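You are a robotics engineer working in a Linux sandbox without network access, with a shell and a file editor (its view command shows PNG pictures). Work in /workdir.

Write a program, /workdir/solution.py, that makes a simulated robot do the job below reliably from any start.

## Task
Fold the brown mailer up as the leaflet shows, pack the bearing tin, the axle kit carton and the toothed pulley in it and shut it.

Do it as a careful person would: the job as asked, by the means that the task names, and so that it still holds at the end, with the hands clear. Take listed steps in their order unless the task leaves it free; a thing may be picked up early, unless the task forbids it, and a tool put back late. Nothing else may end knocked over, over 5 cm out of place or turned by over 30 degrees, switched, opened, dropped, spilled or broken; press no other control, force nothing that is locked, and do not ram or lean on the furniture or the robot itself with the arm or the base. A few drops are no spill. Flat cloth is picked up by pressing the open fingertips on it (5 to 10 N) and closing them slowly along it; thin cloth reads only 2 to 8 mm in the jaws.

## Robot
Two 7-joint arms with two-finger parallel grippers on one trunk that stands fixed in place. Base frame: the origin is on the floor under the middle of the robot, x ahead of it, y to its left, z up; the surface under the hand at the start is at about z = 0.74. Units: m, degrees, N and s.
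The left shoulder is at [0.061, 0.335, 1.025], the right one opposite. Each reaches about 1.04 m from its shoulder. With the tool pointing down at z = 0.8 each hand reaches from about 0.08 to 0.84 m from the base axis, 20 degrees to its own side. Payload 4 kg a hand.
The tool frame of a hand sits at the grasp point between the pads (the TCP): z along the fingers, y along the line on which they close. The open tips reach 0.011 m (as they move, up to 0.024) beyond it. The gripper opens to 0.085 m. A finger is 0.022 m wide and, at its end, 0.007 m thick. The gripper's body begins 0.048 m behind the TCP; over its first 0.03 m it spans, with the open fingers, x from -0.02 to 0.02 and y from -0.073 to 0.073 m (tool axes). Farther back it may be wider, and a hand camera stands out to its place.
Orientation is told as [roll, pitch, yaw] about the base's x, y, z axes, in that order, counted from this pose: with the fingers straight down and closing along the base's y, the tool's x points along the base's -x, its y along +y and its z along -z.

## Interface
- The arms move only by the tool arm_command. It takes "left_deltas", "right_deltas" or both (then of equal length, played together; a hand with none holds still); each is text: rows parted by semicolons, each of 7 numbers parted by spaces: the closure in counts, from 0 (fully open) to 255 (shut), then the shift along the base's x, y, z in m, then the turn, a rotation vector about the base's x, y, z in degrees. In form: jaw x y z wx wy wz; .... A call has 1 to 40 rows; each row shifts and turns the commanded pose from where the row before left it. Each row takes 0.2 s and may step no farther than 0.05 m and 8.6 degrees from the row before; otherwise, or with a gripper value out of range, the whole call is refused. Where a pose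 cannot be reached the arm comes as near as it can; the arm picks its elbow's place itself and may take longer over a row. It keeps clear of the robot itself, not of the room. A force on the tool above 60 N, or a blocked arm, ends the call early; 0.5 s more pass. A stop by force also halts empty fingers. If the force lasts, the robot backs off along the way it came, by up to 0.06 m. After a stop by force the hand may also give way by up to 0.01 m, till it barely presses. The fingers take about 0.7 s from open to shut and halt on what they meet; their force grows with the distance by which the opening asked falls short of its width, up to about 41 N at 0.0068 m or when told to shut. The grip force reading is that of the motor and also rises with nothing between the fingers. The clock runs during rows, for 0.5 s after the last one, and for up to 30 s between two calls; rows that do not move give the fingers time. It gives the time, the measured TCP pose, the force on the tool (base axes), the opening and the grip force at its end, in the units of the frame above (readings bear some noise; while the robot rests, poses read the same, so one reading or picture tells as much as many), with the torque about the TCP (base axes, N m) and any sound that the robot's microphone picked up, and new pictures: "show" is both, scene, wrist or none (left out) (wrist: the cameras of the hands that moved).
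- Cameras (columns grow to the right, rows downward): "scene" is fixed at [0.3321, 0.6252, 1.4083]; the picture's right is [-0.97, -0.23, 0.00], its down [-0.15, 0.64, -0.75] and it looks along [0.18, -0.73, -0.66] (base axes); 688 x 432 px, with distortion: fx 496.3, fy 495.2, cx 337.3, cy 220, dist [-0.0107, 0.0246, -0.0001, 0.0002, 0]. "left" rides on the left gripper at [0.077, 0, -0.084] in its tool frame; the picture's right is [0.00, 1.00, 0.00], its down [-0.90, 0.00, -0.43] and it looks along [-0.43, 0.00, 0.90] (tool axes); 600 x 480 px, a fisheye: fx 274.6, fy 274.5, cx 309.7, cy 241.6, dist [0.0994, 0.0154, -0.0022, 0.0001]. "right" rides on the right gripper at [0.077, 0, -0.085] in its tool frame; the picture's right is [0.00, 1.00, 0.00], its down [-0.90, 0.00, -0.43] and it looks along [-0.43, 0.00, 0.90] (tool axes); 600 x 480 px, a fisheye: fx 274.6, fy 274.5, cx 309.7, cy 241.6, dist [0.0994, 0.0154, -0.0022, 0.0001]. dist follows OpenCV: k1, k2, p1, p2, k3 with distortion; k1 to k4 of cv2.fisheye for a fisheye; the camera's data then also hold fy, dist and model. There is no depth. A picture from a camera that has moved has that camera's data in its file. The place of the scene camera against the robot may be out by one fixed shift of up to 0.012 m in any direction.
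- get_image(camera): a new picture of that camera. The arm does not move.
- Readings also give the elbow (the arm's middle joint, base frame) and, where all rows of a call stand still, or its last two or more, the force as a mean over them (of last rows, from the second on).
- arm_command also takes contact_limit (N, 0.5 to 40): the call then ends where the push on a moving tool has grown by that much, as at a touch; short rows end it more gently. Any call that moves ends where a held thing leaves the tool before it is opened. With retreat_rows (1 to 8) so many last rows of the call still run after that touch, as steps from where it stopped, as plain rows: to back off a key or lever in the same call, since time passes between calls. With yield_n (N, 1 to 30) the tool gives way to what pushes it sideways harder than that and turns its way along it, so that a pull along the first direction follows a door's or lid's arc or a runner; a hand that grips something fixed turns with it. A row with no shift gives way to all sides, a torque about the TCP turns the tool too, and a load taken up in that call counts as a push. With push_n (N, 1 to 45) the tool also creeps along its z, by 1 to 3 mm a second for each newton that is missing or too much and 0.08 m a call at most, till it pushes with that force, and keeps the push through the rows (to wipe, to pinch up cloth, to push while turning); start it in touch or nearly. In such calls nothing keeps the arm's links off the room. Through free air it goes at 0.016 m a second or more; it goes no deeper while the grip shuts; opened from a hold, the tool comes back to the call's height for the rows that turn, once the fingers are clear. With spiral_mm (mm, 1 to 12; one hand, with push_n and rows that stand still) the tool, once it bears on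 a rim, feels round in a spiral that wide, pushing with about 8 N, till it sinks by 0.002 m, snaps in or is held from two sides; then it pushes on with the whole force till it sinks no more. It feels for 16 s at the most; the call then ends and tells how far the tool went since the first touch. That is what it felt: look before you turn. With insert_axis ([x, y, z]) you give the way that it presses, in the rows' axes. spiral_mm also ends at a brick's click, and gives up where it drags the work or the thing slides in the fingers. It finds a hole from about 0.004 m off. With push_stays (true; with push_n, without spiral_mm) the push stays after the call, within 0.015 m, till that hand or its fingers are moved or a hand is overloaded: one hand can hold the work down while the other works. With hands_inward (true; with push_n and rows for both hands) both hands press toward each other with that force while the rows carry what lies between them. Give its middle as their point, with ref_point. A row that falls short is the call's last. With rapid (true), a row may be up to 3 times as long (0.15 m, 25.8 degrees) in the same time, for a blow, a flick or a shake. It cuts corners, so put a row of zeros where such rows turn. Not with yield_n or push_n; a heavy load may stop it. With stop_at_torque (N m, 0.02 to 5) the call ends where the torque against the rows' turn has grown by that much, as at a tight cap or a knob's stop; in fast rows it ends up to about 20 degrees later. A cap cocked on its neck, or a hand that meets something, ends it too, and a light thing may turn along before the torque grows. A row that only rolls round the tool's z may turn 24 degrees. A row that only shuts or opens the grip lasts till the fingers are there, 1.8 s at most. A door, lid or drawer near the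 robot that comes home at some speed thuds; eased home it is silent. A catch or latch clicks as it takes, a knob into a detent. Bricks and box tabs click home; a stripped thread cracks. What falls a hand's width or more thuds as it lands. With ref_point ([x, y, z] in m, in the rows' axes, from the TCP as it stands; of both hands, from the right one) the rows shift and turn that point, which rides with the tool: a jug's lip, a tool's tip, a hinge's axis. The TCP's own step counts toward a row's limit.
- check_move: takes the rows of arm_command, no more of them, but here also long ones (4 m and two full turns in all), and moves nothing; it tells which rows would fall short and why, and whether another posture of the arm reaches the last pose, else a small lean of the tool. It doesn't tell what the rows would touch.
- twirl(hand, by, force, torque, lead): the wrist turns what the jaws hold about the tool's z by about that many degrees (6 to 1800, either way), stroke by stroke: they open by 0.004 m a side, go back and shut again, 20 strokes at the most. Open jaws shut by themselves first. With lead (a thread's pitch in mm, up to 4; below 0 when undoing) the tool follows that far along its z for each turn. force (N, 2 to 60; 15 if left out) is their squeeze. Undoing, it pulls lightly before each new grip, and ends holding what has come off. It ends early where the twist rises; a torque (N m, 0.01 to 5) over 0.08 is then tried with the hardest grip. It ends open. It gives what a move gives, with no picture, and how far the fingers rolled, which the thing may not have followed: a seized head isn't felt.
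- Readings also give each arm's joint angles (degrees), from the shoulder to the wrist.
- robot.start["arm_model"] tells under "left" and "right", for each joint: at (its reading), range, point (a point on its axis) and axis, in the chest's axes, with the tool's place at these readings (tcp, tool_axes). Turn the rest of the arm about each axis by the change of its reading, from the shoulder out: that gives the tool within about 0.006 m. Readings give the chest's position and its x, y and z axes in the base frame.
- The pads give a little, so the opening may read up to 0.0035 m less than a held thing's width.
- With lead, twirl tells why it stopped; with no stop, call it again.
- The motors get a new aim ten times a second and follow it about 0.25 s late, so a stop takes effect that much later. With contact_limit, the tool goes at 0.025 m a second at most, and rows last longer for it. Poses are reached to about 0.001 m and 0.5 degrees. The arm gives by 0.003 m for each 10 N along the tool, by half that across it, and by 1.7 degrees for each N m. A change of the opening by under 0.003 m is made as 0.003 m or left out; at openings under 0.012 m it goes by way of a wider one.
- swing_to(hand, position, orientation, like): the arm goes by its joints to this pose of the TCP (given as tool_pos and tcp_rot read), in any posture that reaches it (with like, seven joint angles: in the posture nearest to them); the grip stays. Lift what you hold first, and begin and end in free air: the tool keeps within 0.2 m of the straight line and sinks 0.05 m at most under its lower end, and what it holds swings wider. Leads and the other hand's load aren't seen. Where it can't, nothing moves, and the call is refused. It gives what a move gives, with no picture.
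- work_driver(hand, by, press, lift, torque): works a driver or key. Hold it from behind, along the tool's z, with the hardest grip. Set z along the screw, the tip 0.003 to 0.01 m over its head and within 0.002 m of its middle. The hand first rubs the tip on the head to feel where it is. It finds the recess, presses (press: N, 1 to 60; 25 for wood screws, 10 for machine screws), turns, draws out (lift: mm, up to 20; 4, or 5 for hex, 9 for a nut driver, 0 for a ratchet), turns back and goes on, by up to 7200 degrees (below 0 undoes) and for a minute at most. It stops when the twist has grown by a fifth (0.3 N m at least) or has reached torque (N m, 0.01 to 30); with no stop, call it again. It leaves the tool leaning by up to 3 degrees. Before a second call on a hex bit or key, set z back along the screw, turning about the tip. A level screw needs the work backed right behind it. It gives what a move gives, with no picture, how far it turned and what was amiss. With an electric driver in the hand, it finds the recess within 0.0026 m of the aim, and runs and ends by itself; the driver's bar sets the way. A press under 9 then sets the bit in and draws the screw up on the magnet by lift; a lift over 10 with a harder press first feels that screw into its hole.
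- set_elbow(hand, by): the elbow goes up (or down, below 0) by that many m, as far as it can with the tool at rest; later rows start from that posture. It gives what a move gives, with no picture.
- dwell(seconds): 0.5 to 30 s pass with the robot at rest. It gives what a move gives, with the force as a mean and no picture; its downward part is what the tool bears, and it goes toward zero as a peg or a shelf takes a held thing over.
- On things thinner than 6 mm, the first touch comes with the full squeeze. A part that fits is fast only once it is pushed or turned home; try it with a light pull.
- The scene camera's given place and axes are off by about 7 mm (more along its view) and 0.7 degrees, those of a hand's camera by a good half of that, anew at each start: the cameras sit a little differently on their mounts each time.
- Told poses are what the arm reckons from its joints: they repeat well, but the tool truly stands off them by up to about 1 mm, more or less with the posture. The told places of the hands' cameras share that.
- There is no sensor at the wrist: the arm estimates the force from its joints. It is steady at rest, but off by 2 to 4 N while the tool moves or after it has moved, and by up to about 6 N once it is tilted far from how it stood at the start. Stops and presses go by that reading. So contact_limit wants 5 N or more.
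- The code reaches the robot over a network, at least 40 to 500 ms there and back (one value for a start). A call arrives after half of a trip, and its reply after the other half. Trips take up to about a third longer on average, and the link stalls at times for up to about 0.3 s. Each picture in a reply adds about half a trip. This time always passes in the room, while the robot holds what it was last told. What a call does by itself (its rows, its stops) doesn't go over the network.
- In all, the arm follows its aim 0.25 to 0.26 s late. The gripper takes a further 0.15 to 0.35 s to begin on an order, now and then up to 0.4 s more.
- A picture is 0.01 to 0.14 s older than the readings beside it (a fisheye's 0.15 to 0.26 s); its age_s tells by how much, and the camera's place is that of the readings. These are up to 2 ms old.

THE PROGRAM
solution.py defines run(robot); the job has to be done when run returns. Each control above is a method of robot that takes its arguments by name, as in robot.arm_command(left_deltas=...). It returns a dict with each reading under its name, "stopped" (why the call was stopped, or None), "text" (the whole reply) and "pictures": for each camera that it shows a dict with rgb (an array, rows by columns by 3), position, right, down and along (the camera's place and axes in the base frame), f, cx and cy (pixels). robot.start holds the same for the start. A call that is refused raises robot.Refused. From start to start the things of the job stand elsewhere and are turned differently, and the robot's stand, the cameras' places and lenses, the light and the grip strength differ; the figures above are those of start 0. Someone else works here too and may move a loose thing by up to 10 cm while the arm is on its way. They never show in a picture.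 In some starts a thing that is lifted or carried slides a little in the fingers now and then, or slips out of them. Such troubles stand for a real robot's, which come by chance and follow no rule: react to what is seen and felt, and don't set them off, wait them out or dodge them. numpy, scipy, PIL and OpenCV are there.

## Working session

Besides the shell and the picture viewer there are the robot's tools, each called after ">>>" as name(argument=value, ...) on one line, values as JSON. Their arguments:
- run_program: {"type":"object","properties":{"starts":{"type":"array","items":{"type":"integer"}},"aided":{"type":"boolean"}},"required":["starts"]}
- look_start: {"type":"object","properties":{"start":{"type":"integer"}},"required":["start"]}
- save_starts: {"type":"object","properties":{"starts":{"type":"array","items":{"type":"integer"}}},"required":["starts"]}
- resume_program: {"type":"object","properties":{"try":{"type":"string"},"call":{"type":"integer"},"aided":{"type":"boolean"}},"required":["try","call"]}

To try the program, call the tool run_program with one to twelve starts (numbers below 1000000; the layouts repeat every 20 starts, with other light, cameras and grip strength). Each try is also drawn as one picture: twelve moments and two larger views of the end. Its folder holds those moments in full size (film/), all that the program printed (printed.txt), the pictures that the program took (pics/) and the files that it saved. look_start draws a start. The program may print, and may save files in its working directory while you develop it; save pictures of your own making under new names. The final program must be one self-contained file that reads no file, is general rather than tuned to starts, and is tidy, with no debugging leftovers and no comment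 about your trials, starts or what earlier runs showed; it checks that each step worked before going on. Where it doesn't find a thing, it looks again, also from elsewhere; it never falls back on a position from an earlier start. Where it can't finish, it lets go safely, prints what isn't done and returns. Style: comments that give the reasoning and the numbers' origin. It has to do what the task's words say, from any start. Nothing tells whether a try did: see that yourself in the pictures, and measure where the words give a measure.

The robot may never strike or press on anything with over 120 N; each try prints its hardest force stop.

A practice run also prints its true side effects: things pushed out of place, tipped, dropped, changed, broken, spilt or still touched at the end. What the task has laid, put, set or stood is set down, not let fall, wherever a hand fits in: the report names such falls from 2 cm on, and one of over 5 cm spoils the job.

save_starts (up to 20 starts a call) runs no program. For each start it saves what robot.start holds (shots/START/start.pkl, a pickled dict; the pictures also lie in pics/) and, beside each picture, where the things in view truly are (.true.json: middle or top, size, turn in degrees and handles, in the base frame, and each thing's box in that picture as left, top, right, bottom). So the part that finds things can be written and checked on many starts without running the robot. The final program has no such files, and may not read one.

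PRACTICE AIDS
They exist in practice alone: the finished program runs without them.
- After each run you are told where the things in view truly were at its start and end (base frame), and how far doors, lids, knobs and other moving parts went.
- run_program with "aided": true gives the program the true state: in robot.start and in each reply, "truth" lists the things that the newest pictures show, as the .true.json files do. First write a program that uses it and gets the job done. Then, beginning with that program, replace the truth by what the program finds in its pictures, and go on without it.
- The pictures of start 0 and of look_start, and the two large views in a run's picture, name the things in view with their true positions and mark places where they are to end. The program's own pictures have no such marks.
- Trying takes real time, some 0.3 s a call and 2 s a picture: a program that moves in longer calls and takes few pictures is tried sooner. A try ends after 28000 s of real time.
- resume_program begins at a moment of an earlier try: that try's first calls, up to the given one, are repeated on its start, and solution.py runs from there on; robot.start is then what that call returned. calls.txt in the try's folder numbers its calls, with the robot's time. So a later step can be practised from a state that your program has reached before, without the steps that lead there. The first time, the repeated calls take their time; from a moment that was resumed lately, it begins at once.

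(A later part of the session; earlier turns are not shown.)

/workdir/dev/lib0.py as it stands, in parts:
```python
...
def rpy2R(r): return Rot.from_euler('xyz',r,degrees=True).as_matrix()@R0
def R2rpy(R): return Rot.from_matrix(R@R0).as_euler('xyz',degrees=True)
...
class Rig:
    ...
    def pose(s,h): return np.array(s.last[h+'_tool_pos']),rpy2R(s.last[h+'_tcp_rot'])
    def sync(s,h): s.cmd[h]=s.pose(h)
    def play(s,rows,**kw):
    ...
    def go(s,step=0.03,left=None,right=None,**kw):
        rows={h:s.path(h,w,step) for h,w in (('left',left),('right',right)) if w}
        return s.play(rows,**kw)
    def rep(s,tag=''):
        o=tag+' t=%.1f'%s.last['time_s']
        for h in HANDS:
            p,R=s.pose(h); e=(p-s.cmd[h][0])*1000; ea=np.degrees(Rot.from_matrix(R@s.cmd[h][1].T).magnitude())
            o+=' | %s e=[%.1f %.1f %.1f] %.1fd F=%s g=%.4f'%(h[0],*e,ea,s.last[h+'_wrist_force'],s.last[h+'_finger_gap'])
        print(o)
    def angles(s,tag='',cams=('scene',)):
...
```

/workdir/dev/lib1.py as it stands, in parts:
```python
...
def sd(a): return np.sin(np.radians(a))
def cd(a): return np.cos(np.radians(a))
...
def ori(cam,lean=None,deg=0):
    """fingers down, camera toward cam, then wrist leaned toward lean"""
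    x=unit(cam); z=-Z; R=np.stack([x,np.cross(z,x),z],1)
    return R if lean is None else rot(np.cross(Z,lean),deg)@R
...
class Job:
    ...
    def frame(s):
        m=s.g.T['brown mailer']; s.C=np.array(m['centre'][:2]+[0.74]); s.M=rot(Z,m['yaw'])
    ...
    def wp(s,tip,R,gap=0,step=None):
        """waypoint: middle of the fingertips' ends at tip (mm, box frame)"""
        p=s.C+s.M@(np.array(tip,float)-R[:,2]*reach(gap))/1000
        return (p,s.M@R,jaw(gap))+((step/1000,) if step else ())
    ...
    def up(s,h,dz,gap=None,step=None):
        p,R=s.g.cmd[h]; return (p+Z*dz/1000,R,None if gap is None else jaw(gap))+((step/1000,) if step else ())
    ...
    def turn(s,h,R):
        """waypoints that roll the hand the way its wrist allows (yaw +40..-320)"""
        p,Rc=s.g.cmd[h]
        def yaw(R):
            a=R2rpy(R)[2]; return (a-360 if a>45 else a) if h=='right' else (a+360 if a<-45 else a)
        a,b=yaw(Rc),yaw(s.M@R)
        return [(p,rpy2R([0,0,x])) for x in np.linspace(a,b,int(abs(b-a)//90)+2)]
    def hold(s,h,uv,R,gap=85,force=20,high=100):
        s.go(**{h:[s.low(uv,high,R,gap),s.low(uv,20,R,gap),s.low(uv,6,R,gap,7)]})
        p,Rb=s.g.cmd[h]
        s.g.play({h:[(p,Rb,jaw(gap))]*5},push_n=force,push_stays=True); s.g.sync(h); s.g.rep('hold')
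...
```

>>> run_program(starts=[10], aided=true)

```text
start 10: the program ran to its end; ended at 199 s after 106 calls; force stops 0; side effects: spares mailer is still touched; picture: runs/015_start10/film.png
truly, at the start (base frame, m): brown mailer middle [0.463, 0.014, 0.741], turned -86.0 degrees; bearing tin middle [0.413, 0.363, 0.748], turned -91.0 degrees; brown mailer inside top [0.467, 0.015, 0.743], turned -86.0 degrees; axle kit carton middle [0.435, -0.304, 0.748], turned -79.0 degrees; toothed pulley middle [0.547, -0.26, 0.748], turned -85.0 degrees; brown mailer right inner wall middle [0.477, -0.183, 0.741], turned to 0.0 degrees (shut 90.0, open 0.0); brown mailer right wall top middle [0.474, -0.146, 0.741], turned to 0.0 degrees (shut 90.0, open 0.0); brown mailer left inner wall middle [0.448, 0.212, 0.741], turned to 0.0 degrees (shut 90.0, open 0.0); brown mailer right outer wall middle [0.472, -0.108, 0.741], turned to -0.0 degrees (shut 90.0, open 0.0); brown mailer left wall top middle [0.451, 0.175, 0.741], turned to 0.0 degrees (shut 90.0, open 0.0); brown mailer left outer wall middle [0.454, 0.137, 0.741], turned to -0.0 degrees (shut 90.0, open 0.0); brown mailer left back ear middle [0.544, 0.131, 0.741], turned to 0.0 degrees (shut 90.0, open 0.0); brown mailer right front ear middle [0.381, -0.102, 0.741], turned to -0.0 degrees (shut 90.0, open 0.0); brown mailer right back ear middle [0.56, -0.089, 0.741], turned to 0.0 degrees (shut 90.0, open 0.0); brown mailer left lid wing middle [0.635, 0.13, 0.741], turned to 0.0 degrees (shut 90.0, open 0.0); brown mailer left front ear middle [0.365, 0.117, 0.741], turned to -0.0 degrees (shut 90.0, open 0.0)
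truly, at the end (base frame, m): brown mailer middle [0.468, 0.011, 0.741], turned -82.0 degrees; bearing tin middle [0.413, 0.363, 0.748], turned -91.0 degrees; brown mailer inside top [0.472, 0.011, 0.743], turned -82.0 degrees; axle kit carton middle [0.435, -0.304, 0.748], turned -79.0 degrees; toothed pulley middle [0.547, -0.26, 0.748], turned -85.0 degrees; brown mailer back wall middle [0.558, 0.023, 0.742], turned to 0.0 degrees (shut 90.0, open 0.0); brown mailer front wall middle [0.378, -0.001, 0.742], turned to 1.0 degrees (shut 90.0, open 0.0); brown mailer right front ear middle [0.393, -0.11, 0.742], turned to 0.0 degrees (shut 90.0, open 0.0); brown mailer left back ear middle [0.542, 0.131, 0.742], turned to 0.1 degrees (shut 90.0, open 0.0); brown mailer right back ear middle [0.571, -0.087, 0.742], turned to 0.0 degrees (shut 90.0, open 0.0); brown mailer left outer wall middle [0.451, 0.132, 0.742], turned to 0.0 degrees (shut 90.0, open 0.0); brown mailer right outer wall middle [0.484, -0.111, 0.742], turned to 0.4 degrees (shut 90.0, open 0.0); brown mailer lid middle [0.647, 0.034, 0.742], turned to -0.0 degrees (shut 90.0, open 0.0); brown mailer left front ear middle [0.364, 0.108, 0.742], turned to 0.0 degrees (shut 90.0, open 0.0); brown mailer left wall top middle [0.447, 0.17, 0.742], turned to -0.0 degrees (shut 90.0, open 0.0); brown mailer right wall top middle [0.489, -0.149, 0.742], turned to -0.0 degrees (shut 90.0, open 0.0)
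truly, parts that move: brown mailer right inner wall turns from 90 (shut) to 0 (open) degrees: 0 at the start, 0 to 0 on the way, 0 at the end; brown mailer right wall top turns from 90 (shut) to 0 (open) degrees: 0 at the start, 0 to 0 on the way, -0 at the end; brown mailer left inner wall turns from 90 (shut) to 0 (open) degrees: 0 at the start, 0 to 0 on the way, 0 at the end; brown mailer right outer wall turns from 90 (shut) to 0 (open) degrees: -0 at the start, -0 to 0.4 on the way, 0.4 at the end; brown mailer left wall top turns from 90 (shut) to 0 (open) degrees: 0 at the start, 0 to 0 on the way, -0 at the end; brown mailer left outer wall turns from 90 (shut) to 0 (open) degrees: -0 at the start, -0 to 0.2 on the way, 0 at the end; brown mailer left back ear turns from 90 (shut) to 0 (open) degrees: 0 at the start, 0 to 0.1 on the way, 0.1 at the end; brown mailer right front ear turns from 90 (shut) to 0 (open) degrees: -0 at the start, -0 to -0 on the way, 0 at the end
hold t=14.7 | l e=[0.0 0.0 0.0] 0.0d F=[2.2, 2.9, 19.5] g=0.0855 | r e=[-0.5 0.5 0.0] 0.2d F=[-0.3, -1.4, -0.7] g=0.0000
y 0 2 ANG [5.3] [0.8 0.6] [-138.6    0. ] | [-2.7  2.2] [6.6 0. ] | [-3.  -4.4] [ 7.5 10.8]
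y 0 4 ANG [5.7] [0.4 1. ] [-138.6    0. ] | [-7.1  4.4] [ 6.9 -0.1] | [-3.2 -2.8] [ 7.7 10.2]
y 0 7 ANG [6.6] [0.7 1.2] [-138.2   -0.1] | [-9.6  3. ] [7.  0.1] | [-7.7 -1.9] [8.2 9.8]
 FW=1 | M ([0.463, 0.014, 0.741], -85.0, 0)
y 8 2 ANG [0.6] [ 0.8 -0.6] [-138.5    0.2] | [-2.8 -1.7] [7.1 0.2] | [-0.7 -1.4] [ 9.7 11.9]
y 8 4 ANG [-0.0] [ 0.5 -0.2] [-138.6    0.3] | [-2.2  1.9] [9.9 1.4] | [ 0.8 -2.3] [11.5 11.8]
y 8 7 ANG [-0.0] [-0.3 -0.9] [-138.     0.4] | [-3.2  3.1] [12.1  1.8] | [ 0.8 -3.3] [14.1 11.7]
  | M ([0.463, 0.013, 0.741], -85.0, 0)
pad 3 2 ANG [5.4] [-0.1  2. ] [-88.3   2.5] | [-4.4  1. ] [ 4.9 -0.8] | [-3.8 -4.2] [5.6 9.4]
pad 3 4 ANG [6.2] [2.2 0.7] [-88.4   2.3] | [-7.3 -0.3] [ 5.4 -0.6] | [-6.6 -2.2] [6.4 9.8]
pad 3 7 ANG [7.0] [2.6 0.2] [-87.7   2.5] | [-10.    1.8] [ 5.5 -1. ] | [-9.8 -3.6] [7.  8.4]
 FW=1 | M ([0.464, 0.012, 0.741], -85.0, 0)
pad 10 2 ANG [5.9] [-1.6  0.8] [-88.7   8. ] | [-3.6  0.6] [ 6.1 -0.1] | [-4.7 -3.4] [ 6.7 10.9]
pad 10 4 ANG [6.3] [1.1 1.5] [-88.5   8.1] | [-8.   0.6] [ 5.8 -0.7] | [-6.6 -3.8] [ 6.6 10.4]
pad 10 7 ANG [7.2] [ 1.3 -1.2] [-88.5   8.3] | [-12.    1.5] [ 6.1 -0.9] | [-8.6 -3.4] [7.6 9.3]
 FW=1 | M ([0.465, 0.012, 0.741], -84.0, 0)
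x 0 2 ANG [5.8] [0.  3.9] [-141.3   -0.2] | [-7.3  4.3] [3.9 0.1] | [-3.3 -4. ] [4.3 9.4]
x 0 4 ANG [6.3] [0.6 3.2] [-141.5    0. ] | [-9.3  5.4] [4.2 0.1] | [-7.7 -2.1] [5.1 9. ]
x 0 7 ANG [7.1] [-0.3  2. ] [-141.4   -0.1] | [-15.    8.4] [4.6 0. ] | [-9.5 -2.7] [7.2 8.3]
 FW=1 | M ([0.467, 0.011, 0.741], -83.0, 0)
x 6 2 ANG [6.6] [0.2 2.4] [-141.3    1.1] | [-6.1  3. ] [ 3.9 -0.4] | [-5.5 -3.3] [4.5 9. ]
x 6 4 ANG [7.7] [0.2 2.4] [-141.2    0.9] | [-9.4  4. ] [ 4.  -0.1] | [-9.5 -4.9] [4.8 9.2]
x 6 7 ANG [7.3] [-1.7  2.3] [-141.5    0.9] | [-14.8   5. ] [4.3 0.1] | [-8.1 -3. ] [6.9 8.7]
 FW=1 | M ([0.468, 0.011, 0.741], -82.0, 0)
```

```bash
cd /workdir
cat >> dev/lib1.py <<'EOF'
    def flap(s,hinge,out,L,cam,gap=36,lean=((0,10),(8,20)),press=5.5,deep=12):
        """pose function for the outer pad working a flap"""
        H=np.array([hinge[0],hinge[1],1.5])
        def at(a,dr=0,dw=0,step=None):
            lam=np.interp(a,*lean); R=ori(cam,out,lam)
            d=out*cd(a)+Z*sd(a); n=out*sd(a)-Z*cd(a); t=out*sd(lam)+Z*cd(lam); m=-out*cd(lam)+Z*sd(lam)
            top=90-lean[1][-1]
            if a<top: P=H+(L-np.interp(a,[0,20,45],[press,press,0])+dr)*d+1.5*n-t*np.interp(a,[0,20,top],[0,0,deep])
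            else: P=H+(L-deep+dr)*d+1.5*n
            return s.wp(P+m*gap/2+Z*dw,R,gap,step)
        return at
    def engage(s,h,at,high=60):
        s.go(**{h:[at(0,12,high),at(0,12,15),at(0,12,4,6),at(0,12,-0.7,2.5),at(0,12,-0.7),at(0,0,-0.7,3.1),at(0,0,-0.7)]},tag='edge')
EOF
cat > dev/e5.py <<'EOF'
def run(robot):
    J=Job(robot); J.frame(); g=J.g
    RH=ori(V,V,25)
    J.go(left=J.turn('left',RH),right=J.turn('right',ori(-U)),step=0.04)
    J.go(right=[J.wp((30,-150,150),ori(-U),36)])
    J.hold('left',(0,45),RH)
    at=J.flap((24,-56.5),-V,69,-U)
    J.engage('right',at)
    for rng in [(2,4,7,10),(13,16,20),(25,30,36,42,48,54,60)]:
        J.go(right=[at(a) for a in rng],tag='arc%d'%rng[-1]); g.angles('',('right',))
    if g.T['front wall']['now']<30: return
    b=60
    for top,wait in [(90,0),(90,15),(120,0),(120,0),(120,15),(150,0),(165,0),(178,0),(178,15)]:
        J.go(right=[at(x) for x in np.arange(b,top,6)]+[at(top)]*2)
        f=g.last['right_wrist_force']
        if wait: print('F',robot.dwell(seconds=wait)['right_wrist_force'])
        g.angles('at %d wait %d %s'%(top,wait,f),('right',))
        b=0.55*(top-10)-12
        J.go(right=[at(x,np.interp(x,[30,50],[6,0])) for x in np.arange(top,b,-6)]+[at(b,np.interp(b,[30,50],[6,0]))]*2)
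        g.angles('  -> rest %s'%g.last['right_wrist_force'],('right',))
    robot.dwell(seconds=30); g.angles('  -> 30 s',('right',))
EOF
cat dev/lib0.py dev/lib1.py dev/e5.py > solution.py
```

```text
(no output)
```

>>> run_program(starts=[10], aided=true)

```text
start 10: the program ran to its end; ended at 183 s after 54 calls; force stops 1, the hardest at 60 N; side effects: spares mailer is still touched; picture: runs/016_start10/film.png
truly, at the start (base frame, m): brown mailer middle [0.463, 0.014, 0.741], turned -86.0 degrees; bearing tin middle [0.413, 0.363, 0.748], turned -91.0 degrees; brown mailer inside top [0.467, 0.015, 0.743], turned -86.0 degrees; axle kit carton middle [0.435, -0.304, 0.748], turned -79.0 degrees; toothed pulley middle [0.547, -0.26, 0.748], turned -85.0 degrees; brown mailer right inner wall middle [0.477, -0.183, 0.741], turned to 0.0 degrees (shut 90.0, open 0.0); brown mailer right wall top middle [0.474, -0.146, 0.741], turned to 0.0 degrees (shut 90.0, open 0.0); brown mailer left inner wall middle [0.448, 0.212, 0.741], turned to 0.0 degrees (shut 90.0, open 0.0); brown mailer right outer wall middle [0.472, -0.108, 0.741], turned to -0.0 degrees (shut 90.0, open 0.0); brown mailer left wall top middle [0.451, 0.175, 0.741], turned to 0.0 degrees (shut 90.0, open 0.0); brown mailer left outer wall middle [0.454, 0.137, 0.741], turned to -0.0 degrees (shut 90.0, open 0.0); brown mailer left back ear middle [0.544, 0.131, 0.741], turned to 0.0 degrees (shut 90.0, open 0.0); brown mailer right front ear middle [0.381, -0.102, 0.741], turned to -0.0 degrees (shut 90.0, open 0.0); brown mailer right back ear middle [0.56, -0.089, 0.741], turned to 0.0 degrees (shut 90.0, open 0.0); brown mailer left lid wing middle [0.635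, 0.13, 0.741], turned to 0.0 degrees (shut 90.0, open 0.0); brown mailer left front ear middle [0.365, 0.117, 0.741], turned to -0.0 degrees (shut 90.0, open 0.0)
truly, at the end (base frame, m): brown mailer middle [0.503, 0.017, 0.741], turned -86.0 degrees; bearing tin middle [0.413, 0.363, 0.748], turned -91.0 degrees; brown mailer inside top [0.507, 0.017, 0.743], turned -86.0 degrees; axle kit carton middle [0.435, -0.304, 0.748], turned -79.0 degrees; toothed pulley middle [0.547, -0.26, 0.748], turned -85.0 degrees; brown mailer front wall middle [0.444, 0.012, 0.776], turned to 85.1 degrees (shut 90.0, open 0.0); brown mailer back wall middle [0.594, 0.024, 0.741], turned to -0.0 degrees (shut 90.0, open 0.0); brown mailer right front ear middle [0.447, -0.097, 0.774], turned to -11.5 degrees (shut 90.0, open 0.0); brown mailer right outer wall middle [0.512, -0.106, 0.742], turned to 0.0 degrees (shut 90.0, open 0.0); brown mailer left outer wall middle [0.493, 0.14, 0.742], turned to 0.0 degrees (shut 90.0, open 0.0); brown mailer left front ear middle [0.43, 0.121, 0.774], turned to -11.5 degrees (shut 90.0, open 0.0); brown mailer right back ear middle [0.601, -0.086, 0.742], turned to 0.4 degrees (shut 90.0, open 0.0); brown mailer left back ear middle [0.584, 0.134, 0.742], turned to 0.9 degrees (shut 90.0, open 0.0); brown mailer right wall top middle [0.515, -0.143, 0.742], turned to 0.0 degrees (shut 90.0, open 0.0); brown mailer left wall top middle [0.491, 0.177, 0.742], turned to -0.0 degrees (shut 90.0, open 0.0); brown mailer lid middle [0.683, 0.031, 0.741], turned to 0.0 degrees (shut 90.0, open 0.0)
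truly, parts that move: brown mailer right inner wall turns from 90 (shut) to 0 (open) degrees: 0 at the start, 0 to 0 on the way, 0 at the end; brown mailer right wall top turns from 90 (shut) to 0 (open) degrees: 0 at the start, -0.1 to 0 on the way, 0 at the end; brown mailer left inner wall turns from 90 (shut) to 0 (open) degrees: 0 at the start, 0 to 0 on the way, 0 at the end; brown mailer right outer wall turns from 90 (shut) to 0 (open) degrees: -0 at the start, -0 to 0.7 on the way, 0 at the end; brown mailer left wall top turns from 90 (shut) to 0 (open) degrees: 0 at the start, -0.1 to 0.1 on the way, -0 at the end; brown mailer left outer wall turns from 90 (shut) to 0 (open) degrees: -0 at the start, -0 to 0.7 on the way, 0 at the end; brown mailer left back ear turns from 90 (shut) to 0 (open) degrees: 0 at the start, 0 to 1.3 on the way, 0.9 at the end; brown mailer right front ear turns from 90 (shut) to 0 (open) degrees: -0 at the start, -27.9 to -0 on the way, -11.5 at the end
.0, 4)
arc60 t=24.7 | l e=[0.9 0.0 -0.1] 0.3d F=[4.7, 2.9, 19.8] g=0.0855 | r e=[-6.5 -0.7 3.0] 1.0d F=[-11.5, -5.3, 9.0] g=0.0384
 FW=52 LOW=1 | M ([0.464, 0.014, 0.741], -85.0, 0)
at 90 wait 0 [-3.3, -2.4, 1.4] FW=88 | M ([0.464, 0.014, 0.741], -85.0, 0)
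  -> rest [2.0, -0.5, -1.1] FW=44 | M ([0.463, 0.014, 0.742], -86.0, 0)
F [-2.4, -0.5, -1.0]
at 90 wait 15 [-3.0, -0.5, -0.5] FW=88 | M ([0.463, 0.014, 0.742], -86.0, 0)
  -> rest [1.6, -1.0, -1.6] FW=50 | M ([0.463, 0.014, 0.742], -86.0, 0)
at 120 wait 0 [-2.3, -1.0, 1.4] FW=118 | M ([0.463, 0.014, 0.741], -86.0, 0)
  -> rest [0.5, -0.6, -2.4] FW=61 | M ([0.463, 0.014, 0.742], -86.0, 0)
at 120 wait 0 [-3.1, 0.5, -1.2] FW=117 | M ([0.463, 0.014, 0.741], -86.0, 0)
  -> rest [1.3, 0.0, -2.2] FW=64 | M ([0.463, 0.013, 0.742], -86.0, 0)
F [-3.6, 0.0, 0.8]
at 120 wait 15 [-3.6, 0.2, 1.1] FW=118 | M ([0.463, 0.013, 0.742], -86.0, 0)
  -> rest [0.2, 0.0, -1.1] FW=69 | M ([0.463, 0.013, 0.742], -86.0, 0)
at 150 wait 0 [-11.2, -4.0, 11.2] FW=142 LFE=-15 RFE=-15 | M ([0.463, 0.013, 0.741], -86.0, 0)
  -> rest [1.1, -2.0, -1.2] FW=78 LFE=-2 RFE=-2 | M ([0.463, 0.013, 0.742], -86.0, 0)
  >> ['stops so far: 1, the hardest at 60 N']
  stopped: stopped in row 19 (right hand): the force on the tool passed its limit at 60 N (the readin
at 165 wait 0 [-1.6, -1.1, 2.7] FW=143 LBE=1 LFE=-20 RFE=-20 | M ([0.47, 0.014, 0.741], -85.0, 0)
  >> ['stops so far: 1, the hardest at 60 N']
  -> rest [0.0, 0.3, -0.5] FW=82 LBE=1 LFE=-9 RFE=-9 | M ([0.479, 0.016, 0.741], -85.0, 0)
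  >> ['stops so far: 1, the hardest at 60 N']
at 178 wait 0 [-12.9, -2.9, 19.5] FW=147 LBE=1 LFE=-28 RFE=-28 ROW=1 | M ([0.489, 0.019, 0.741], -85.0, 0)
  >> ['stops so far: 1, the hardest at 60 N']
  stopped: stopped in row 7 (right hand): the held thing left the tool; the commanded pose is now the
  >> ['stops so far: 1, the hardest at 60 N']
  -> rest [0.8, 0.7, -1.9] FW=85 LBE=1 LFE=-12 RFE=-12 | M ([0.497, 0.018, 0.741], -86.0, 0)
  >> ['stops so far: 1, the hardest at 60 N']
F [-14.8, -5.8, 27.3]
at 178 wait 15 [-15.6, -6.4, 27.5] FW=131 LBE=1 LFE=-12 RFE=-12 | M ([0.499, 0.018, 0.741], -86.0, 0)
  >> ['stops so far: 1, the hardest at 60 N']
  stopped: stopped in row 7 (right hand): the held thing left the tool; the commanded pose is now the
  >> ['stops so far: 1, the hardest at 60 N']
  -> rest [0.6, 0.0, -1.2] FW=85 LBE=1 LFE=-12 RFE=-12 | M ([0.503, 0.017, 0.741], -86.0, 0)
  -> 30 s FW=85 LBE=1 LFE=-12 RFE=-12 | M ([0.503, 0.017, 0.741], -86.0, 0)
```

```bash
cd /workdir; head -12 runs/016_start10/printed.txt | cut -c1-220; ls runs/016_start10/pics | tr '\n' ' '; cat runs/016_start10/calls.txt | cut -c1-100 | sed -n 20,45p
```

```text
hold t=14.4 | l e=[0.0 0.0 0.0] 0.0d F=[2.9, 3.8, 20.7] g=0.0855 | r e=[0.0 -0.0 -0.3] 0.1d F=[-0.1, -0.7, -1.5] g=0.0360
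edge t=18.3 | l e=[-0.1 0.0 0.0] 0.1d F=[3.1, 3.7, 20.4] g=0.0855 | r e=[-4.4 0.1 0.8] 0.7d F=[-7.2, -1.9, 3.4] g=0.0376
arc10 t=19.9 | l e=[0.3 -0.1 0.0] 0.1d F=[3.8, 3.2, 20.6] g=0.0855 | r e=[-3.8 -0.8 -1.1] 0.7d F=[-5.7, -1.3, -1.7] g=0.0376
 BW=2 FW=3 | M ([0.463, 0.014, 0.743], -86.0, 2)
arc20 t=21.6 | l e=[0.4 -0.2 0.1] 0.1d F=[3.9, 3.3, 20.6] g=0.0855 | r e=[-5.2 -0.6 -1.5] 0.5d F=[-9.9, -1.7, -1.7] g=0.0380
 BW=4 FW=5 | M ([0.463, 0.014, 0.746], -86.0, 4)
arc60 t=24.7 | l e=[0.9 0.0 -0.1] 0.3d F=[4.7, 2.9, 19.8] g=0.0855 | r e=[-6.5 -0.7 3.0] 1.0d F=[-11.5, -5.3, 9.0] g=0.0384
 FW=52 LOW=1 | M ([0.464, 0.014, 0.741], -85.0, 0)
at 90 wait 0 [-3.3, -2.4, 1.4] FW=88 | M ([0.464, 0.014, 0.741], -85.0, 0)
  -> rest [2.0, -0.5, -1.1] FW=44 | M ([0.463, 0.014, 0.742], -86.0, 0)
F [-2.4, -0.5, -1.0]
at 90 wait 15 [-3.0, -0.5, -0.5] FW=88 | M ([0.463, 0.014, 0.742], -86.0, 0)
000_left.json 000_left.png 000_right.json 000_right.png 000_scene.json 000_scene.png 010_right.json 010_right.png 012_right.json 012_right.png 015_right.json 015_right.png 017_right.json 017_right.png 020_right.json 020_right.png 024_right.json 024_right.png 026_right.json 026_right.png 029_right.json 029_right.png 031_right.json 031_right.png 034_right.json 034_right.png 036_right.json 036_right.png 041_right.json 041_right.png 043_right.json 043_right.png 046_right.json 046_right.png 048_right.json 048_right.png 051_right.json 051_right.png 053_right.json 053_right.png 056_right.json 056_right.png 059_right.json 059_right.png 064_right.json 064_right.png 067_right.json 067_right.png 070_right.json 070_right.png 20 54.0 s get_image
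21 58.3 s arm_command
22 58.6 s get_image
23 62.3 s arm_command
24 62.5 s get_image
25 66.2 s arm_command
26 66.5 s get_image
27 70.2 s arm_command
28 70.5 s get_image
29 74.2 s arm_command
30 89.9 s dwell
31 90.2 s get_image
32 93.9 s arm_command
33 94.2 s get_image
34 98.9 s arm_command
35 99.1 s get_image
36 103.4 s arm_command
37 103.7 s get_image
38 108.5 s arm_command
39 108.7 s get_image
40 113.2 s arm_command
41 113.5 s get_image
42 118.9 s arm_command
43 119.2 s get_image
44 121.3 s arm_command
45 124.7 s arm_command
```

View /workdir/runs/016_start10/film.png

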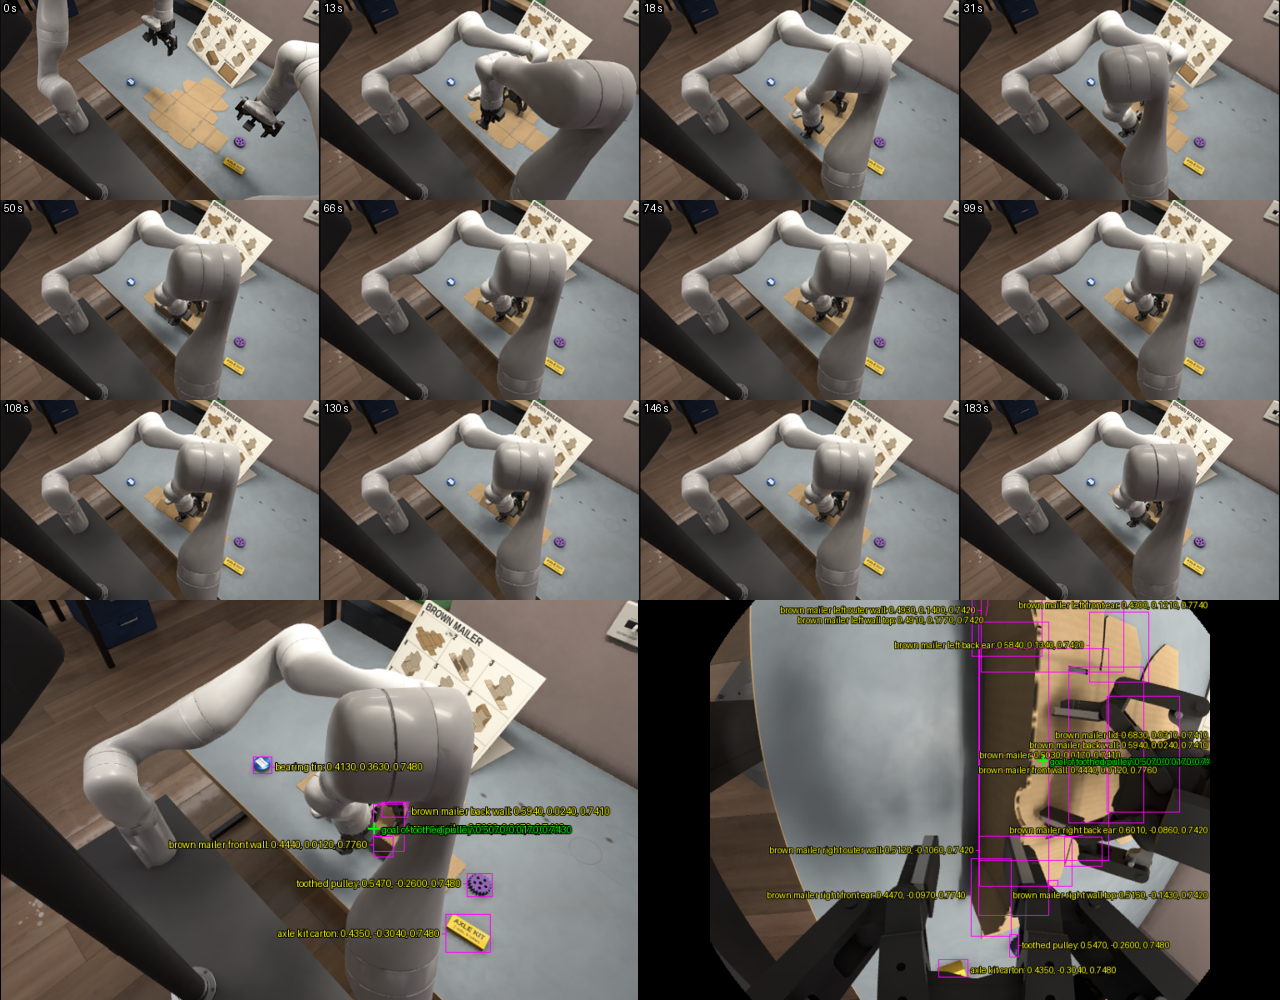

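```bash
cd /workdir
cat > dev/geom.py <<'EOF'
import numpy as np
from scipy.spatial.transform import Rotation as Rot
np.set_printoptions(precision=2,suppress=True,linewidth=200)
U,V,Z=np.eye(3)
def sd(a): return np.sin(np.radians(a))
def cd(a): return np.cos(np.radians(a))
def unit(a): a=np.array(a,float); return a/np.linalg.norm(a)
def rot(ax,deg): return Rot.from_rotvec(unit(ax)*np.radians(deg)).as_matrix()
def aim(up,cam):
    """tool axes: wrist toward up, camera as near as may be toward cam"""
    z=-unit(up); x=unit(cam-z*(z@cam)); return np.stack([x,np.cross(z,x),z],1)
def reach(gap): return 11+np.sqrt(57.2**2-(37.6-(85-gap)/2)**2)-43.1-0.9*(1-gap/85)
def jaw(gap): return int(np.clip(round(255*(1-gap/85.2)),0,255))
SIDE={1:'right',-1:'left'}; END={1:'back',-1:'front'}
def make_panels():
    P={'base':(None,None,None,[(-88.3,-56.5),(88.3,-56.5),(88.3,56.5),(-88.3,56.5)])}
    for e in (1,-1):
        P[END[e]+' wall']=('base',(0,e*56.5),e*V,[(-85,e*56.5),(85,e*56.5),(85,e*125.6),(-85,e*125.6)])
    P['lid']=('back wall',(0,125.6),V,[(-77,125.6),(77,125.6),(77,235.1),(-77,235.1)])
    tuck=[(72.5,235.1)]+[(52.5+20*cd(a),277.5+20*sd(a)) for a in (0,30,60,90)]
    P['tuck flap']=('lid',(0,235.1),V,tuck+[(-u,v) for u,v in tuck[::-1]])
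    for s in (1,-1):
        n=SIDE[s]+' '
        def add(name,parent,u,pts): P[n+name]=(parent,(s*u,0),s*U,[(s*a,b) for a,b in pts])
        for e in (1,-1):
            add(END[e]+' ear',END[e]+' wall',85,[(a,e*b) for a,b in [(85,59.5),(133,59.5),(136,63),(136,107),(111,121.5),(85,122.5)]])
        add('outer wall','base',88.3,[(88.3,-57.5),(157.3,-57.5),(157.3,57.5),(88.3,57.5)])
        add('wall top',n+'outer wall',157.3,[(157.3,-53.5),(164,-53.5),(164,53.5),(157.3,53.5)])
        half=[(164,53.5),(230,50.5),(230,38),(233,37),(233,21),(230,20)]
        add('inner wall',n+'wall top',164,half+[(a,-b) for a,b in half[::-1]])
        add('lid wing','lid',77,[(77,127),(95,133),(112,148),(137,177),(137,209),(77,230)])
    return P
PANELS=make_panels()
def place(name,ang):
    """(R,t) that takes a point of the flat blank to where it is with these crease angles"""
    parent,hinge,out,_=PANELS[name]
    if parent is None: return np.eye(3),np.zeros(3)
    Rp,tp=place(parent,ang); H=np.array([*hinge,1.5]); R=rot(np.cross(out,Z),ang.get(name,0))
    return Rp@R,Rp@(H-R@H)+tp
EOF
cat > dev/clear.py <<'EOF'
from geom import *
from matplotlib_free import inside
EOF
cat > dev/clear.py <<'EOF'
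"""offline clearance checks: gripper (sampled) against panels, table and the other gripper"""
from geom import *
from functools import lru_cache
from scipy.spatial import cKDTree
def _prism(poly,x0,x1,step=4):
    pts=[]; poly=np.array(poly,float); xs=np.linspace(x0,x1,int((x1-x0)/step)+2)
    for a,b in zip(poly,np.roll(poly,-1,0)):
        for t in np.linspace(0,1,int(np.linalg.norm(b-a)/step)+2)[:-1]:
            q=a+(b-a)*t; pts+=[(x,q[0],q[1]) for x in xs]
    return np.array(pts)
@lru_cache(None)
def hand(gap):
    """points in tool axes from the tips' middle, by part"""
    c=gap/2; r=reach(gap); P={}
    ko=np.interp(gap,[0,43,85],[68,75,93])+r; yo=np.interp(gap,[0,43,85],[60,64,73])
    def both(p): return np.vstack([p,p*[1,-1,1]])
    P['pad']=both(_prism([(c,0),(c+7,0),(c+7,37),(c,37)],-11,11,3))
    P['back']=both(_prism([(c+7,0.5),(c+12,8),(c+12,30),(c+7,30)],-9,9,3))
    P['foll']=both(_prism([(c+3,30),(c+12,30),(c+28,42),(c+28,49),(c+3,49)],-15,15))
    P['link']=both(np.vstack([_prism([(c+3,42),(c+14,42),(20,r+75),(6,r+75)],-19.5,19.5),_prism([(c+20,45),(c+30,43),(yo,ko),(yo-4,ko+12),(30,r+88)],-10,10)]))
    P['palm']=_prism([(-20,r+48),(20,r+48),(37,r+75),(-37,r+75)],-19.5,19.5)
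    P['body']=np.array([(R*cd(a),R*sd(a),r+h) for h in range(75,330,8) for R in [38 if h<135 else 48] for a in range(0,360,12)])
    P['box']=_prism([(-22,r+75),(22,r+75),(22,r+115),(-22,r+115)],-58,-37,6)
    P['cam']=_prism([(-17,r+70),(17,r+70),(17,r+110),(-17,r+110)],60,97,5)
    P['mod']=_prism([(-55,r+130),(55,r+130),(55,r+165),(-55,r+165)],45,90,8)
    return {k:p*[1,1,-1] for k,p in P.items()}
def world(pose):
    tip,R,gap=pose[:3]; return {k:p@R.T+tip for k,p in hand(round(gap)).items()}
def polydist(q,poly):
    poly=np.array(poly,float); d=np.full(len(q),1e9); ins=np.zeros(len(q),bool)
    for a,b in zip(poly,np.roll(poly,-1,0)):
        t=np.clip((q-a)@(b-a)/((b-a)@(b-a)),0,1); d=np.minimum(d,np.linalg.norm(q-a-t[:,None]*(b-a),axis=1))
        if a[1]!=b[1]: ins^=((a[1]>q[:,1])!=(b[1]>q[:,1]))&(q[:,0]<a[0]+(q[:,1]-a[1])*(b[0]-a[0])/(b[1]-a[1]))
    return np.where(ins,0,d)
def clearance(pose,ang,touch=(),other=None):
    """sorted (mm, part, thing); the pad's and back's distances to panels in touch are left out"""
    W=world(pose); out=[]
    names=list(W); allp=np.vstack([W[k] for k in names]); idx=np.concatenate([[i]*len(W[k]) for i,k in enumerate(names)])
    def add(d,thing):
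        m=np.ones(len(d),bool) if thing not in touch else idx>1
        i=np.argmin(np.where(m,d,1e9)); out.append((round(float(d[i]),1),names[idx[i]],thing))
    add(allp[:,2],'table')
    for n,(_,_,_,poly) in PANELS.items():
        R,t=place(n,ang); q=(allp-t)@R
        add(np.hypot(polydist(q[:,:2],poly),q[:,2]-1.5)-1.5,n)
    if other is not None: add(cKDTree(np.vstack(list(world(other).values()))).query(allp)[0],'other')
    return sorted(out)
def wrist(pose,h,x0=450,y0=0):
    tip,R,gap=pose[:3]; w=tip-R[:,2]*(310+reach(gap))
    b=np.array([x0+w[1],y0-w[0],740+w[2]]); return round(np.linalg.norm(b-[61,335 if h=='left' else -335,1025])),b.round()
def show(tag,pose,ang,touch=(),other=None,h=None,lim=12):
    print(tag,[c for c in clearance(pose,ang,touch,other) if c[0]<lim][:4],wrist(pose,h) if h else '')
EOF
cat > dev/moves.py <<'EOF'
from geom import *
def press_pose(uv,up,cam,gap,w=3):
    R=aim(up,cam); return np.array([*uv,w+11*abs(R[2,0])+(7+gap/2)*abs(R[2,1])]),R,gap
def lift_pose(hinge,out,L,cam,a,dr=0,dw=0,gap=36,press=5.5,deep=12):
    lam=np.interp(a,[0,10],[8,20]); t=out*sd(lam)+Z*cd(lam); m=Z*sd(lam)-out*cd(lam)
    d=out*cd(a)+Z*sd(a); n=out*sd(a)-Z*cd(a); H=np.array([*hinge,1.5])
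    if a<70: P=H+(L-np.interp(a,[20,45],[press,0])+dr)*d+1.5*n-t*np.interp(a,[30,70],[0,deep])
    else: P=H+(L-deep+dr)*d+1.5*n
    return P+m*gap/2+Z*dw,aim(t,cam),gap
def ear_grip(s,e,wall,ear,gap=0,back=0,off=0):
    R,t=place('%s %s ear'%(SIDE[s],END[e]),{END[e]+' wall':wall,'%s %s ear'%(SIDE[s],END[e]):ear})
    up=s*U*cd(28)+e*V*sd(28)
    return R@(np.array([s*103,e*94.5,1.5+off])+back*up)+t,R@aim(up,e*V),gap
def ear_angle(wall): return np.interp(wall,[0,88,110,146],[80,0,-5,-25])
def wall_press(s,e,wall,off=0):
    R,t=place(END[e]+' wall',{END[e]+' wall':wall})
    A=aim(Z+s*U*0.2+V*(0.15 if e>0 else -0.15),e*V); n=-R@Z
    return R@np.array([s*25,e*112,-off])+t+A[:,0]*11*np.sign(-A[:,0]@n)*-1+A[:,1]*7*np.sign(A[:,1]@n)*0,A,0
EOF
cat > dev/t1.py <<'EOF'
from clear import *; from moves import *
for e in (1,-1):
    ear='right %s ear'%END[e]; wall=END[e]+' wall'; base={'back wall':85} if e<0 else {}
    H=press_pose((-10,e*85),Z-0.35*U,-U,60)
    show('hold',H,base,(wall,),h='left')
    for a in (0,10,30,50,70,85): show('lift %d'%a,lift_pose((85,e*85),U,51,e*V,a),{**base,ear:a},(ear,'table'),H,'right')
    for w in (0,20,45,70,90,110,130,146):
        show('raise %d'%w,ear_grip(1,e,w,ear_angle(w)),{**base,wall:w,ear:ear_angle(w)},(ear,),H if w==0 else wall_press(-1,e,w) if w>120 else None,'right')
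    for w in (130,146): show('press %d'%w,wall_press(-1,e,w),{**base,wall:w,ear:ear_angle(w)},(wall,),None,'left')
EOF
cd dev; python3 t1.py
```

```text
hold [(-0.0, 'pad', 'base'), (2.4, 'pad', 'lid'), (3.0, 'pad', 'table')] (522, array([ 535.,  119., 1057.]))
lift 0 [(3.9, 'pad', 'back wall')] (508, array([ 535., -159., 1072.]))
lift 10 [] (488, array([ 535., -227., 1067.]))
lift 30 [] (490, array([ 535., -224., 1083.]))
lift 50 [] (494, array([ 535., -214., 1093.]))
lift 70 [] (499, array([ 535., -197., 1097.]))
lift 85 [] (502, array([ 535., -187., 1099.]))
raise 0 [(1.5, 'foll', 'right back ear'), (11.3, 'pad', 'back wall')] (670, array([ 701., -139., 1050.]))
raise 20 [(1.5, 'foll', 'right back ear'), (11.3, 'pad', 'back wall')] (546, array([ 595., -233., 1067.]))
raise 45 [(1.5, 'foll', 'right back ear'), (11.3, 'pad', 'back wall')] (444, array([ 505., -328., 1019.]))
raise 70 [(1.5, 'foll', 'right back ear'), (10.9, 'cam', 'right lid wing'), (11.3, 'pad', 'back wall')] (438, array([ 490., -385.,  955.]))
raise 90 [(1.5, 'foll', 'right back ear'), (9.1, 'cam', 'right lid wing'), (11.3, 'pad', 'back wall')] (461, array([ 509., -398.,  936.]))
raise 110 [(1.5, 'foll', 'right back ear'), (9.3, 'cam', 'right lid wing'), (11.3, 'pad', 'back wall')] (419, array([ 466., -397.,  934.]))
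raise 130 [(1.5, 'foll', 'right back ear'), (10.8, 'cam', 'right lid wing'), (11.3, 'pad', 'back wall')] (398, array([ 448., -386.,  947.]))
raise 146 [(1.5, 'foll', 'right back ear'), (11.3, 'pad', 'back wall')] (365, array([ 419., -369.,  960.]))
press 130 [(9.5, 'pad', 'lid')] (537, array([ 531.,   89., 1107.]))
press 146 [(11.2, 'pad', 'lid')] (526, array([ 521.,   89., 1096.]))
hold [(-0.0, 'pad', 'base'), (3.0, 'pad', 'table')] (374, array([ 365.,  119., 1057.]))
lift 0 [(3.9, 'pad', 'front wall')] (354, array([ 365., -159., 1072.]))
lift 10 [] (325, array([ 365., -227., 1067.]))
lift 30 [] (329, array([ 365., -224., 1083.]))
lift 50 [] (334, array([ 365., -214., 1093.]))
lift 70 [] (342, array([ 365., -197., 1097.]))
lift 85 [] (346, array([ 365., -187., 1099.]))
raise 0 [(1.5, 'foll', 'right front ear'), (11.3, 'pad', 'front wall')] (241, array([ 199., -139., 1050.]))
raise 20 [(1.5, 'foll', 'right front ear'), (11.3, 'pad', 'front wall')] (268, array([ 305., -233., 1067.]))
raise 45 [(1.5, 'foll', 'right front ear'), (11.3, 'pad', 'front wall')] (334, array([ 395., -328., 1019.]))
raise 70 [(1.5, 'foll', 'right front ear'), (11.3, 'pad', 'front wall')] (359, array([ 410., -385.,  955.]))
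raise 90 [(1.5, 'foll', 'right front ear'), (11.3, 'pad', 'front wall')] (347, array([ 391., -398.,  936.]))
raise 110 [(1.5, 'foll', 'right front ear'), (11.3, 'pad', 'front wall')] (389, array([ 434., -397.,  934.]))
raise 130 [(1.5, 'foll', 'right front ear'), (11.3, 'pad', 'front wall')] (402, array([ 452., -386.,  947.]))
raise 146 [(-0.4, 'cam', 'right lid wing'), (1.5, 'foll', 'right front ear'), (11.3, 'pad', 'front wall')] (426, array([ 481., -369.,  960.]))
press 130 [] (402, array([ 369.,   89., 1107.]))
press 146 [] (408, array([ 379.,   89., 1096.]))
```

```bash
cd /workdir; cat > dev/moves.py <<'EOF'
from geom import *
def on_face(point,n,R,gap=0):
    return np.array(point,float)+n*(11*abs(R[:,0]@n)+(7+gap/2)*abs(R[:,1]@n)),R,gap
def shift(pose,d,gap=None): return pose[0]+d,pose[1],pose[2] if gap is None else gap
def drawn(pose,d,gap=None): return shift(pose,-d*pose[1][:,2],gap)
def press_pose(uv,up,cam,gap,w=3): return on_face([*uv,w],Z,aim(up,cam),gap)
def lift_pose(hinge,out,L,cam,a,dr=0,dw=0,gap=36,press=5.5,deep=12):
    lam=np.interp(a,[0,10],[8,20]); t=out*sd(lam)+Z*cd(lam); m=Z*sd(lam)-out*cd(lam)
    d=out*cd(a)+Z*sd(a); n=out*sd(a)-Z*cd(a); H=np.array([*hinge,1.5])
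    if a<70: P=H+(L-np.interp(a,[20,45],[press,0])+dr)*d+1.5*n-t*np.interp(a,[30,70],[0,deep])
    else: P=H+(L-deep+dr)*d+1.5*n
    return P+m*gap/2+Z*dw,aim(t,cam),gap
def ear_grip(s,e,wall,ear,gap=0,off=0):
    R,t=place('%s %s ear'%(SIDE[s],END[e]),{END[e]+' wall':wall,'%s %s ear'%(SIDE[s],END[e]):ear})
    i=26 if e>0 else 16
    up=s*U*cd(i)+e*V*sd(i)
    return R@np.array([s*104,e*(96 if e>0 else 101),1.5+off])+t,R@aim(up,e*V),gap
def ear_angle(wall): return np.interp(wall,[0,88,110,146],[80,0,-5,-25])
def wall_press(s,e,wall,off=0):
    R,t=place(END[e]+' wall',{END[e]+' wall':wall})
    return on_face(R@np.array([s*25,e*114,-off])+t,-R@Z,aim(Z+s*U*0.2+e*V*0.2,-s*U))
EOF
cd dev; sed -i 's/Z-0.35\*U,-U,60/Z-0.35*U,U,40/; s/(-10,e\*85)/(-10,e*88)/' t1.py; python3 t1.py | cut -c1-150 | grep -v lift
cd ..; cat > dev/job.py <<'EOF'
class Job:
    def __init__(s,robot):
        s.g=Rig(robot); s.robot=robot; s.frame()
    def frame(s):
        m=s.g.T['brown mailer']; s.C=np.array(m['centre'][:2]+[0.74]); s.M=rot(Z,m['yaw'])
    def look(s,tag,cams=('scene','left','right'),frame=True):
        s.g.angles(tag,cams)
        if frame: s.frame()
    def wp(s,pose):
        tip,R,gap=pose[:3]
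        return (s.C+s.M@(tip-R[:,2]*reach(gap))/1000,s.M@R,jaw(gap))+((pose[3]/1000,) if len(pose)>3 else ())
    def at(s,h,meas=False):
        p,R=s.g.pose(h) if meas else s.g.cmd[h]; gap=85.2*(1-s.g.jaw[h]/255); R=s.M.T@R
        return s.M.T@(p-s.C)*1000+R[:,2]*reach(gap),R,gap
    def go(s,tag=None,left=None,right=None,step=0.03,**kw):
        r=s.g.go(left=left and [s.wp(p) for p in left],right=right and [s.wp(p) for p in right],step=step,**kw)
        if tag: s.g.rep(tag)
        return r
    def roll(s,h,R):
        """poses that bring the hand round, the way its wrist allows, to the heading of R"""
        tip,Rc,gap=s.at(h)
        def yaw(R):
            R=s.M@R; z=R[:,2]; ax=np.cross(z,-Z)
            if np.linalg.norm(ax)>1e-6: R=rot(ax,np.degrees(np.arccos(-z[2])))@R
            a=R2rpy(R)[2]; return (a-360 if a>45 else a) if h=='right' else (a+360 if a<-45 else a)
        a,b=yaw(Rc),yaw(R)
        return [(tip,s.M.T@rpy2R([0,0,x]),gap) for x in np.linspace(a,b,int(abs(b-a)//90)+2)[1:]] if abs(a-b)>100 else []
    def over(s,h,pose,w=130):
        """poses: up, round and across to above the pose"""
        c=s.at(h); up=shift(c,Z*max(0,w-c[0][2]))
        return [up]+[(up[0],)+p[1:] for p in s.roll(h,pose[1])]+[shift(pose,Z*max(0,w-pose[0][2]))]
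    def hold(s,h,pose,force=20):
        s.go(**{h:[shift(pose,17*Z),shift(pose,3*Z)+(7,)]})
        p,Rb=s.g.cmd[h]
        s.g.play({h:[(p,Rb,jaw(pose[2]))]*5},push_n=force,push_stays=True); s.g.sync(h); s.g.rep('hold')
    def engage(s,h,at,press=5.5):
        c=press+6.5
        s.go(**{h:[at(0,c,15),at(0,c,4)+(6,),at(0,c,-0.7)+(2.5,),at(0,c,-0.7),at(0,0,-0.7)+(3.1,),at(0,0,-0.7)]},tag='edge')
    def wall(s,e,wait):
        H=press_pose((-10,e*88),Z-0.35*U,U,40)
        at=lambda a,dr=0,dw=0:lift_pose((85,e*88),U,51,e*V,a,dr,dw)
        s.go(left=s.over('left',H),right=s.over('right',at(0,12)),step=0.04)
        s.hold('left',H); s.engage('right',at)
        s.go(right=[at(a) for a in (3,6,10,14,19,24,30,36,43,50,57,64,72,80,90)],tag='lifted'); s.look('',('right',),False)
        s.go(right=[ear_grip(1,e,0,88,36,12),ear_grip(1,e,0,80,36,4)]+[ear_grip(1,e,0,80)]*3,tag='grip')
        s.go(left=[shift(s.at('left'),60*Z),shift(s.at('left'),150*Z-150*U,0)])
        for rng in (range(5,91,5),range(95,131,5)):
            s.go(right=[ear_grip(1,e,w,ear_angle(w)) for w in rng],tag='raised'); s.look('',('left',),False)
        s.go(left=[shift(wall_press(-1,e,130),110*Z-40*U+e*30*V),wall_press(-1,e,130,25),wall_press(-1,e,130,3)+(8,)],tag='near')
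        for ws in ((130,133,136,139),(142,145),(148,151)):
            s.go(left=[wall_press(-1,e,w) for w in ws],right=[ear_grip(1,e,min(w,145),ear_angle(min(w,145))) for w in ws],tag='pressed'); s.look('',('left',),False)
        for i in range(wait): s.robot.dwell(seconds=30)
        s.look('held',('left',),False)
        ws=(145,140,135,130)
        s.go(left=[wall_press(-1,e,w) for w in ws]+[wall_press(-1,e,130,25),shift(wall_press(-1,e,130),110*Z-40*U+e*30*V),shift(wall_press(-1,e,130),130*Z-200*U+e*30*V)],right=[ear_grip(1,e,w,ear_angle(w)) for w in ws])
        s.go(right=[ear_grip(1,e,w,min(0,ear_angle(w))) for w in range(125,84,-5)],tag='back')
        s.go(right=[ear_grip(1,e,85,0,40)]*3+[drawn(ear_grip(1,e,85,0,40),70)])
        s.look('rest')
EOF
cat > dev/mk.sh <<'EOF'
#!/bin/bash
# usage: mk.sh experiment.py
cd /workdir/dev; (grep -v '^def rot' lib0.py | grep -v 'ax=np.array(ax,float)'; cat geom.py; grep -v '^from geom' moves.py; cat job.py $1) > ../solution.py
EOF
chmod +x dev/mk.sh; cat > dev/e7.py <<'EOF'
def run(robot):
    J=Job(robot)
    J.wall(1,1); J.wall(-1,4)
EOF
dev/mk.sh e7.py; python3 -c "import solution"
```

```text
hold [(3.0, 'pad', 'table'), (3.2, 'pad', 'base'), (8.7, 'back', 'lid')] (524, array([ 538.,  120., 1061.]))
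raise 0 [(1.5, 'foll', 'right back ear')] (661, array([ 692., -140., 1056.]))
raise 20 [(1.5, 'foll', 'right back ear')] (535, array([ 585., -236., 1069.]))
raise 45 [(1.5, 'foll', 'right back ear')] (435, array([ 496., -333., 1015.]))
raise 70 [(1.5, 'foll', 'right back ear')] (435, array([ 486., -391.,  947.]))
raise 90 [(1.5, 'foll', 'right back ear')] (464, array([ 509., -404.,  927.]))
raise 110 [(1.5, 'foll', 'right back ear')] (425, array([ 469., -403.,  926.]))
raise 130 [(1.5, 'foll', 'right back ear')] (407, array([ 455., -392.,  941.]))
raise 146 [(1.5, 'foll', 'right back ear')] (375, array([ 428., -374.,  957.]))
press 130 [(2.7, 'back', 'lid')] (545, array([ 540.,   89., 1112.]))
press 146 [(3.6, 'back', 'lid')] (532, array([ 527.,   89., 1100.]))
hold [(3.0, 'pad', 'table'), (3.2, 'pad', 'base')] (372, array([ 362.,  120., 1061.]))
raise 0 [(1.5, 'foll', 'right front ear')] (278, array([ 257., -144., 1076.]))
raise 20 [(1.5, 'foll', 'right front ear')] (323, array([ 368., -246., 1070.]))
raise 45 [(1.5, 'foll', 'right front ear')] (389, array([ 449., -349.,  990.]))
raise 70 [(1.5, 'foll', 'right front ear')] (403, array([ 437., -411.,  903.]))
raise 90 [(1.5, 'foll', 'right front ear')] (372, array([ 391., -425.,  878.]))
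raise 110 [(1.5, 'foll', 'right front ear'), (9.9, 'box', 'right inner wall')] (390, array([ 412., -424.,  880.]))
raise 130 [(1.5, 'foll', 'right front ear')] (375, array([ 409., -412.,  907.]))
raise 146 [(1.5, 'foll', 'right front ear')] (380, array([ 426., -393.,  937.]))
press 130 [] (397, array([ 360.,   89., 1112.]))
press 146 [] (405, array([ 373.,   89., 1100.]))
```

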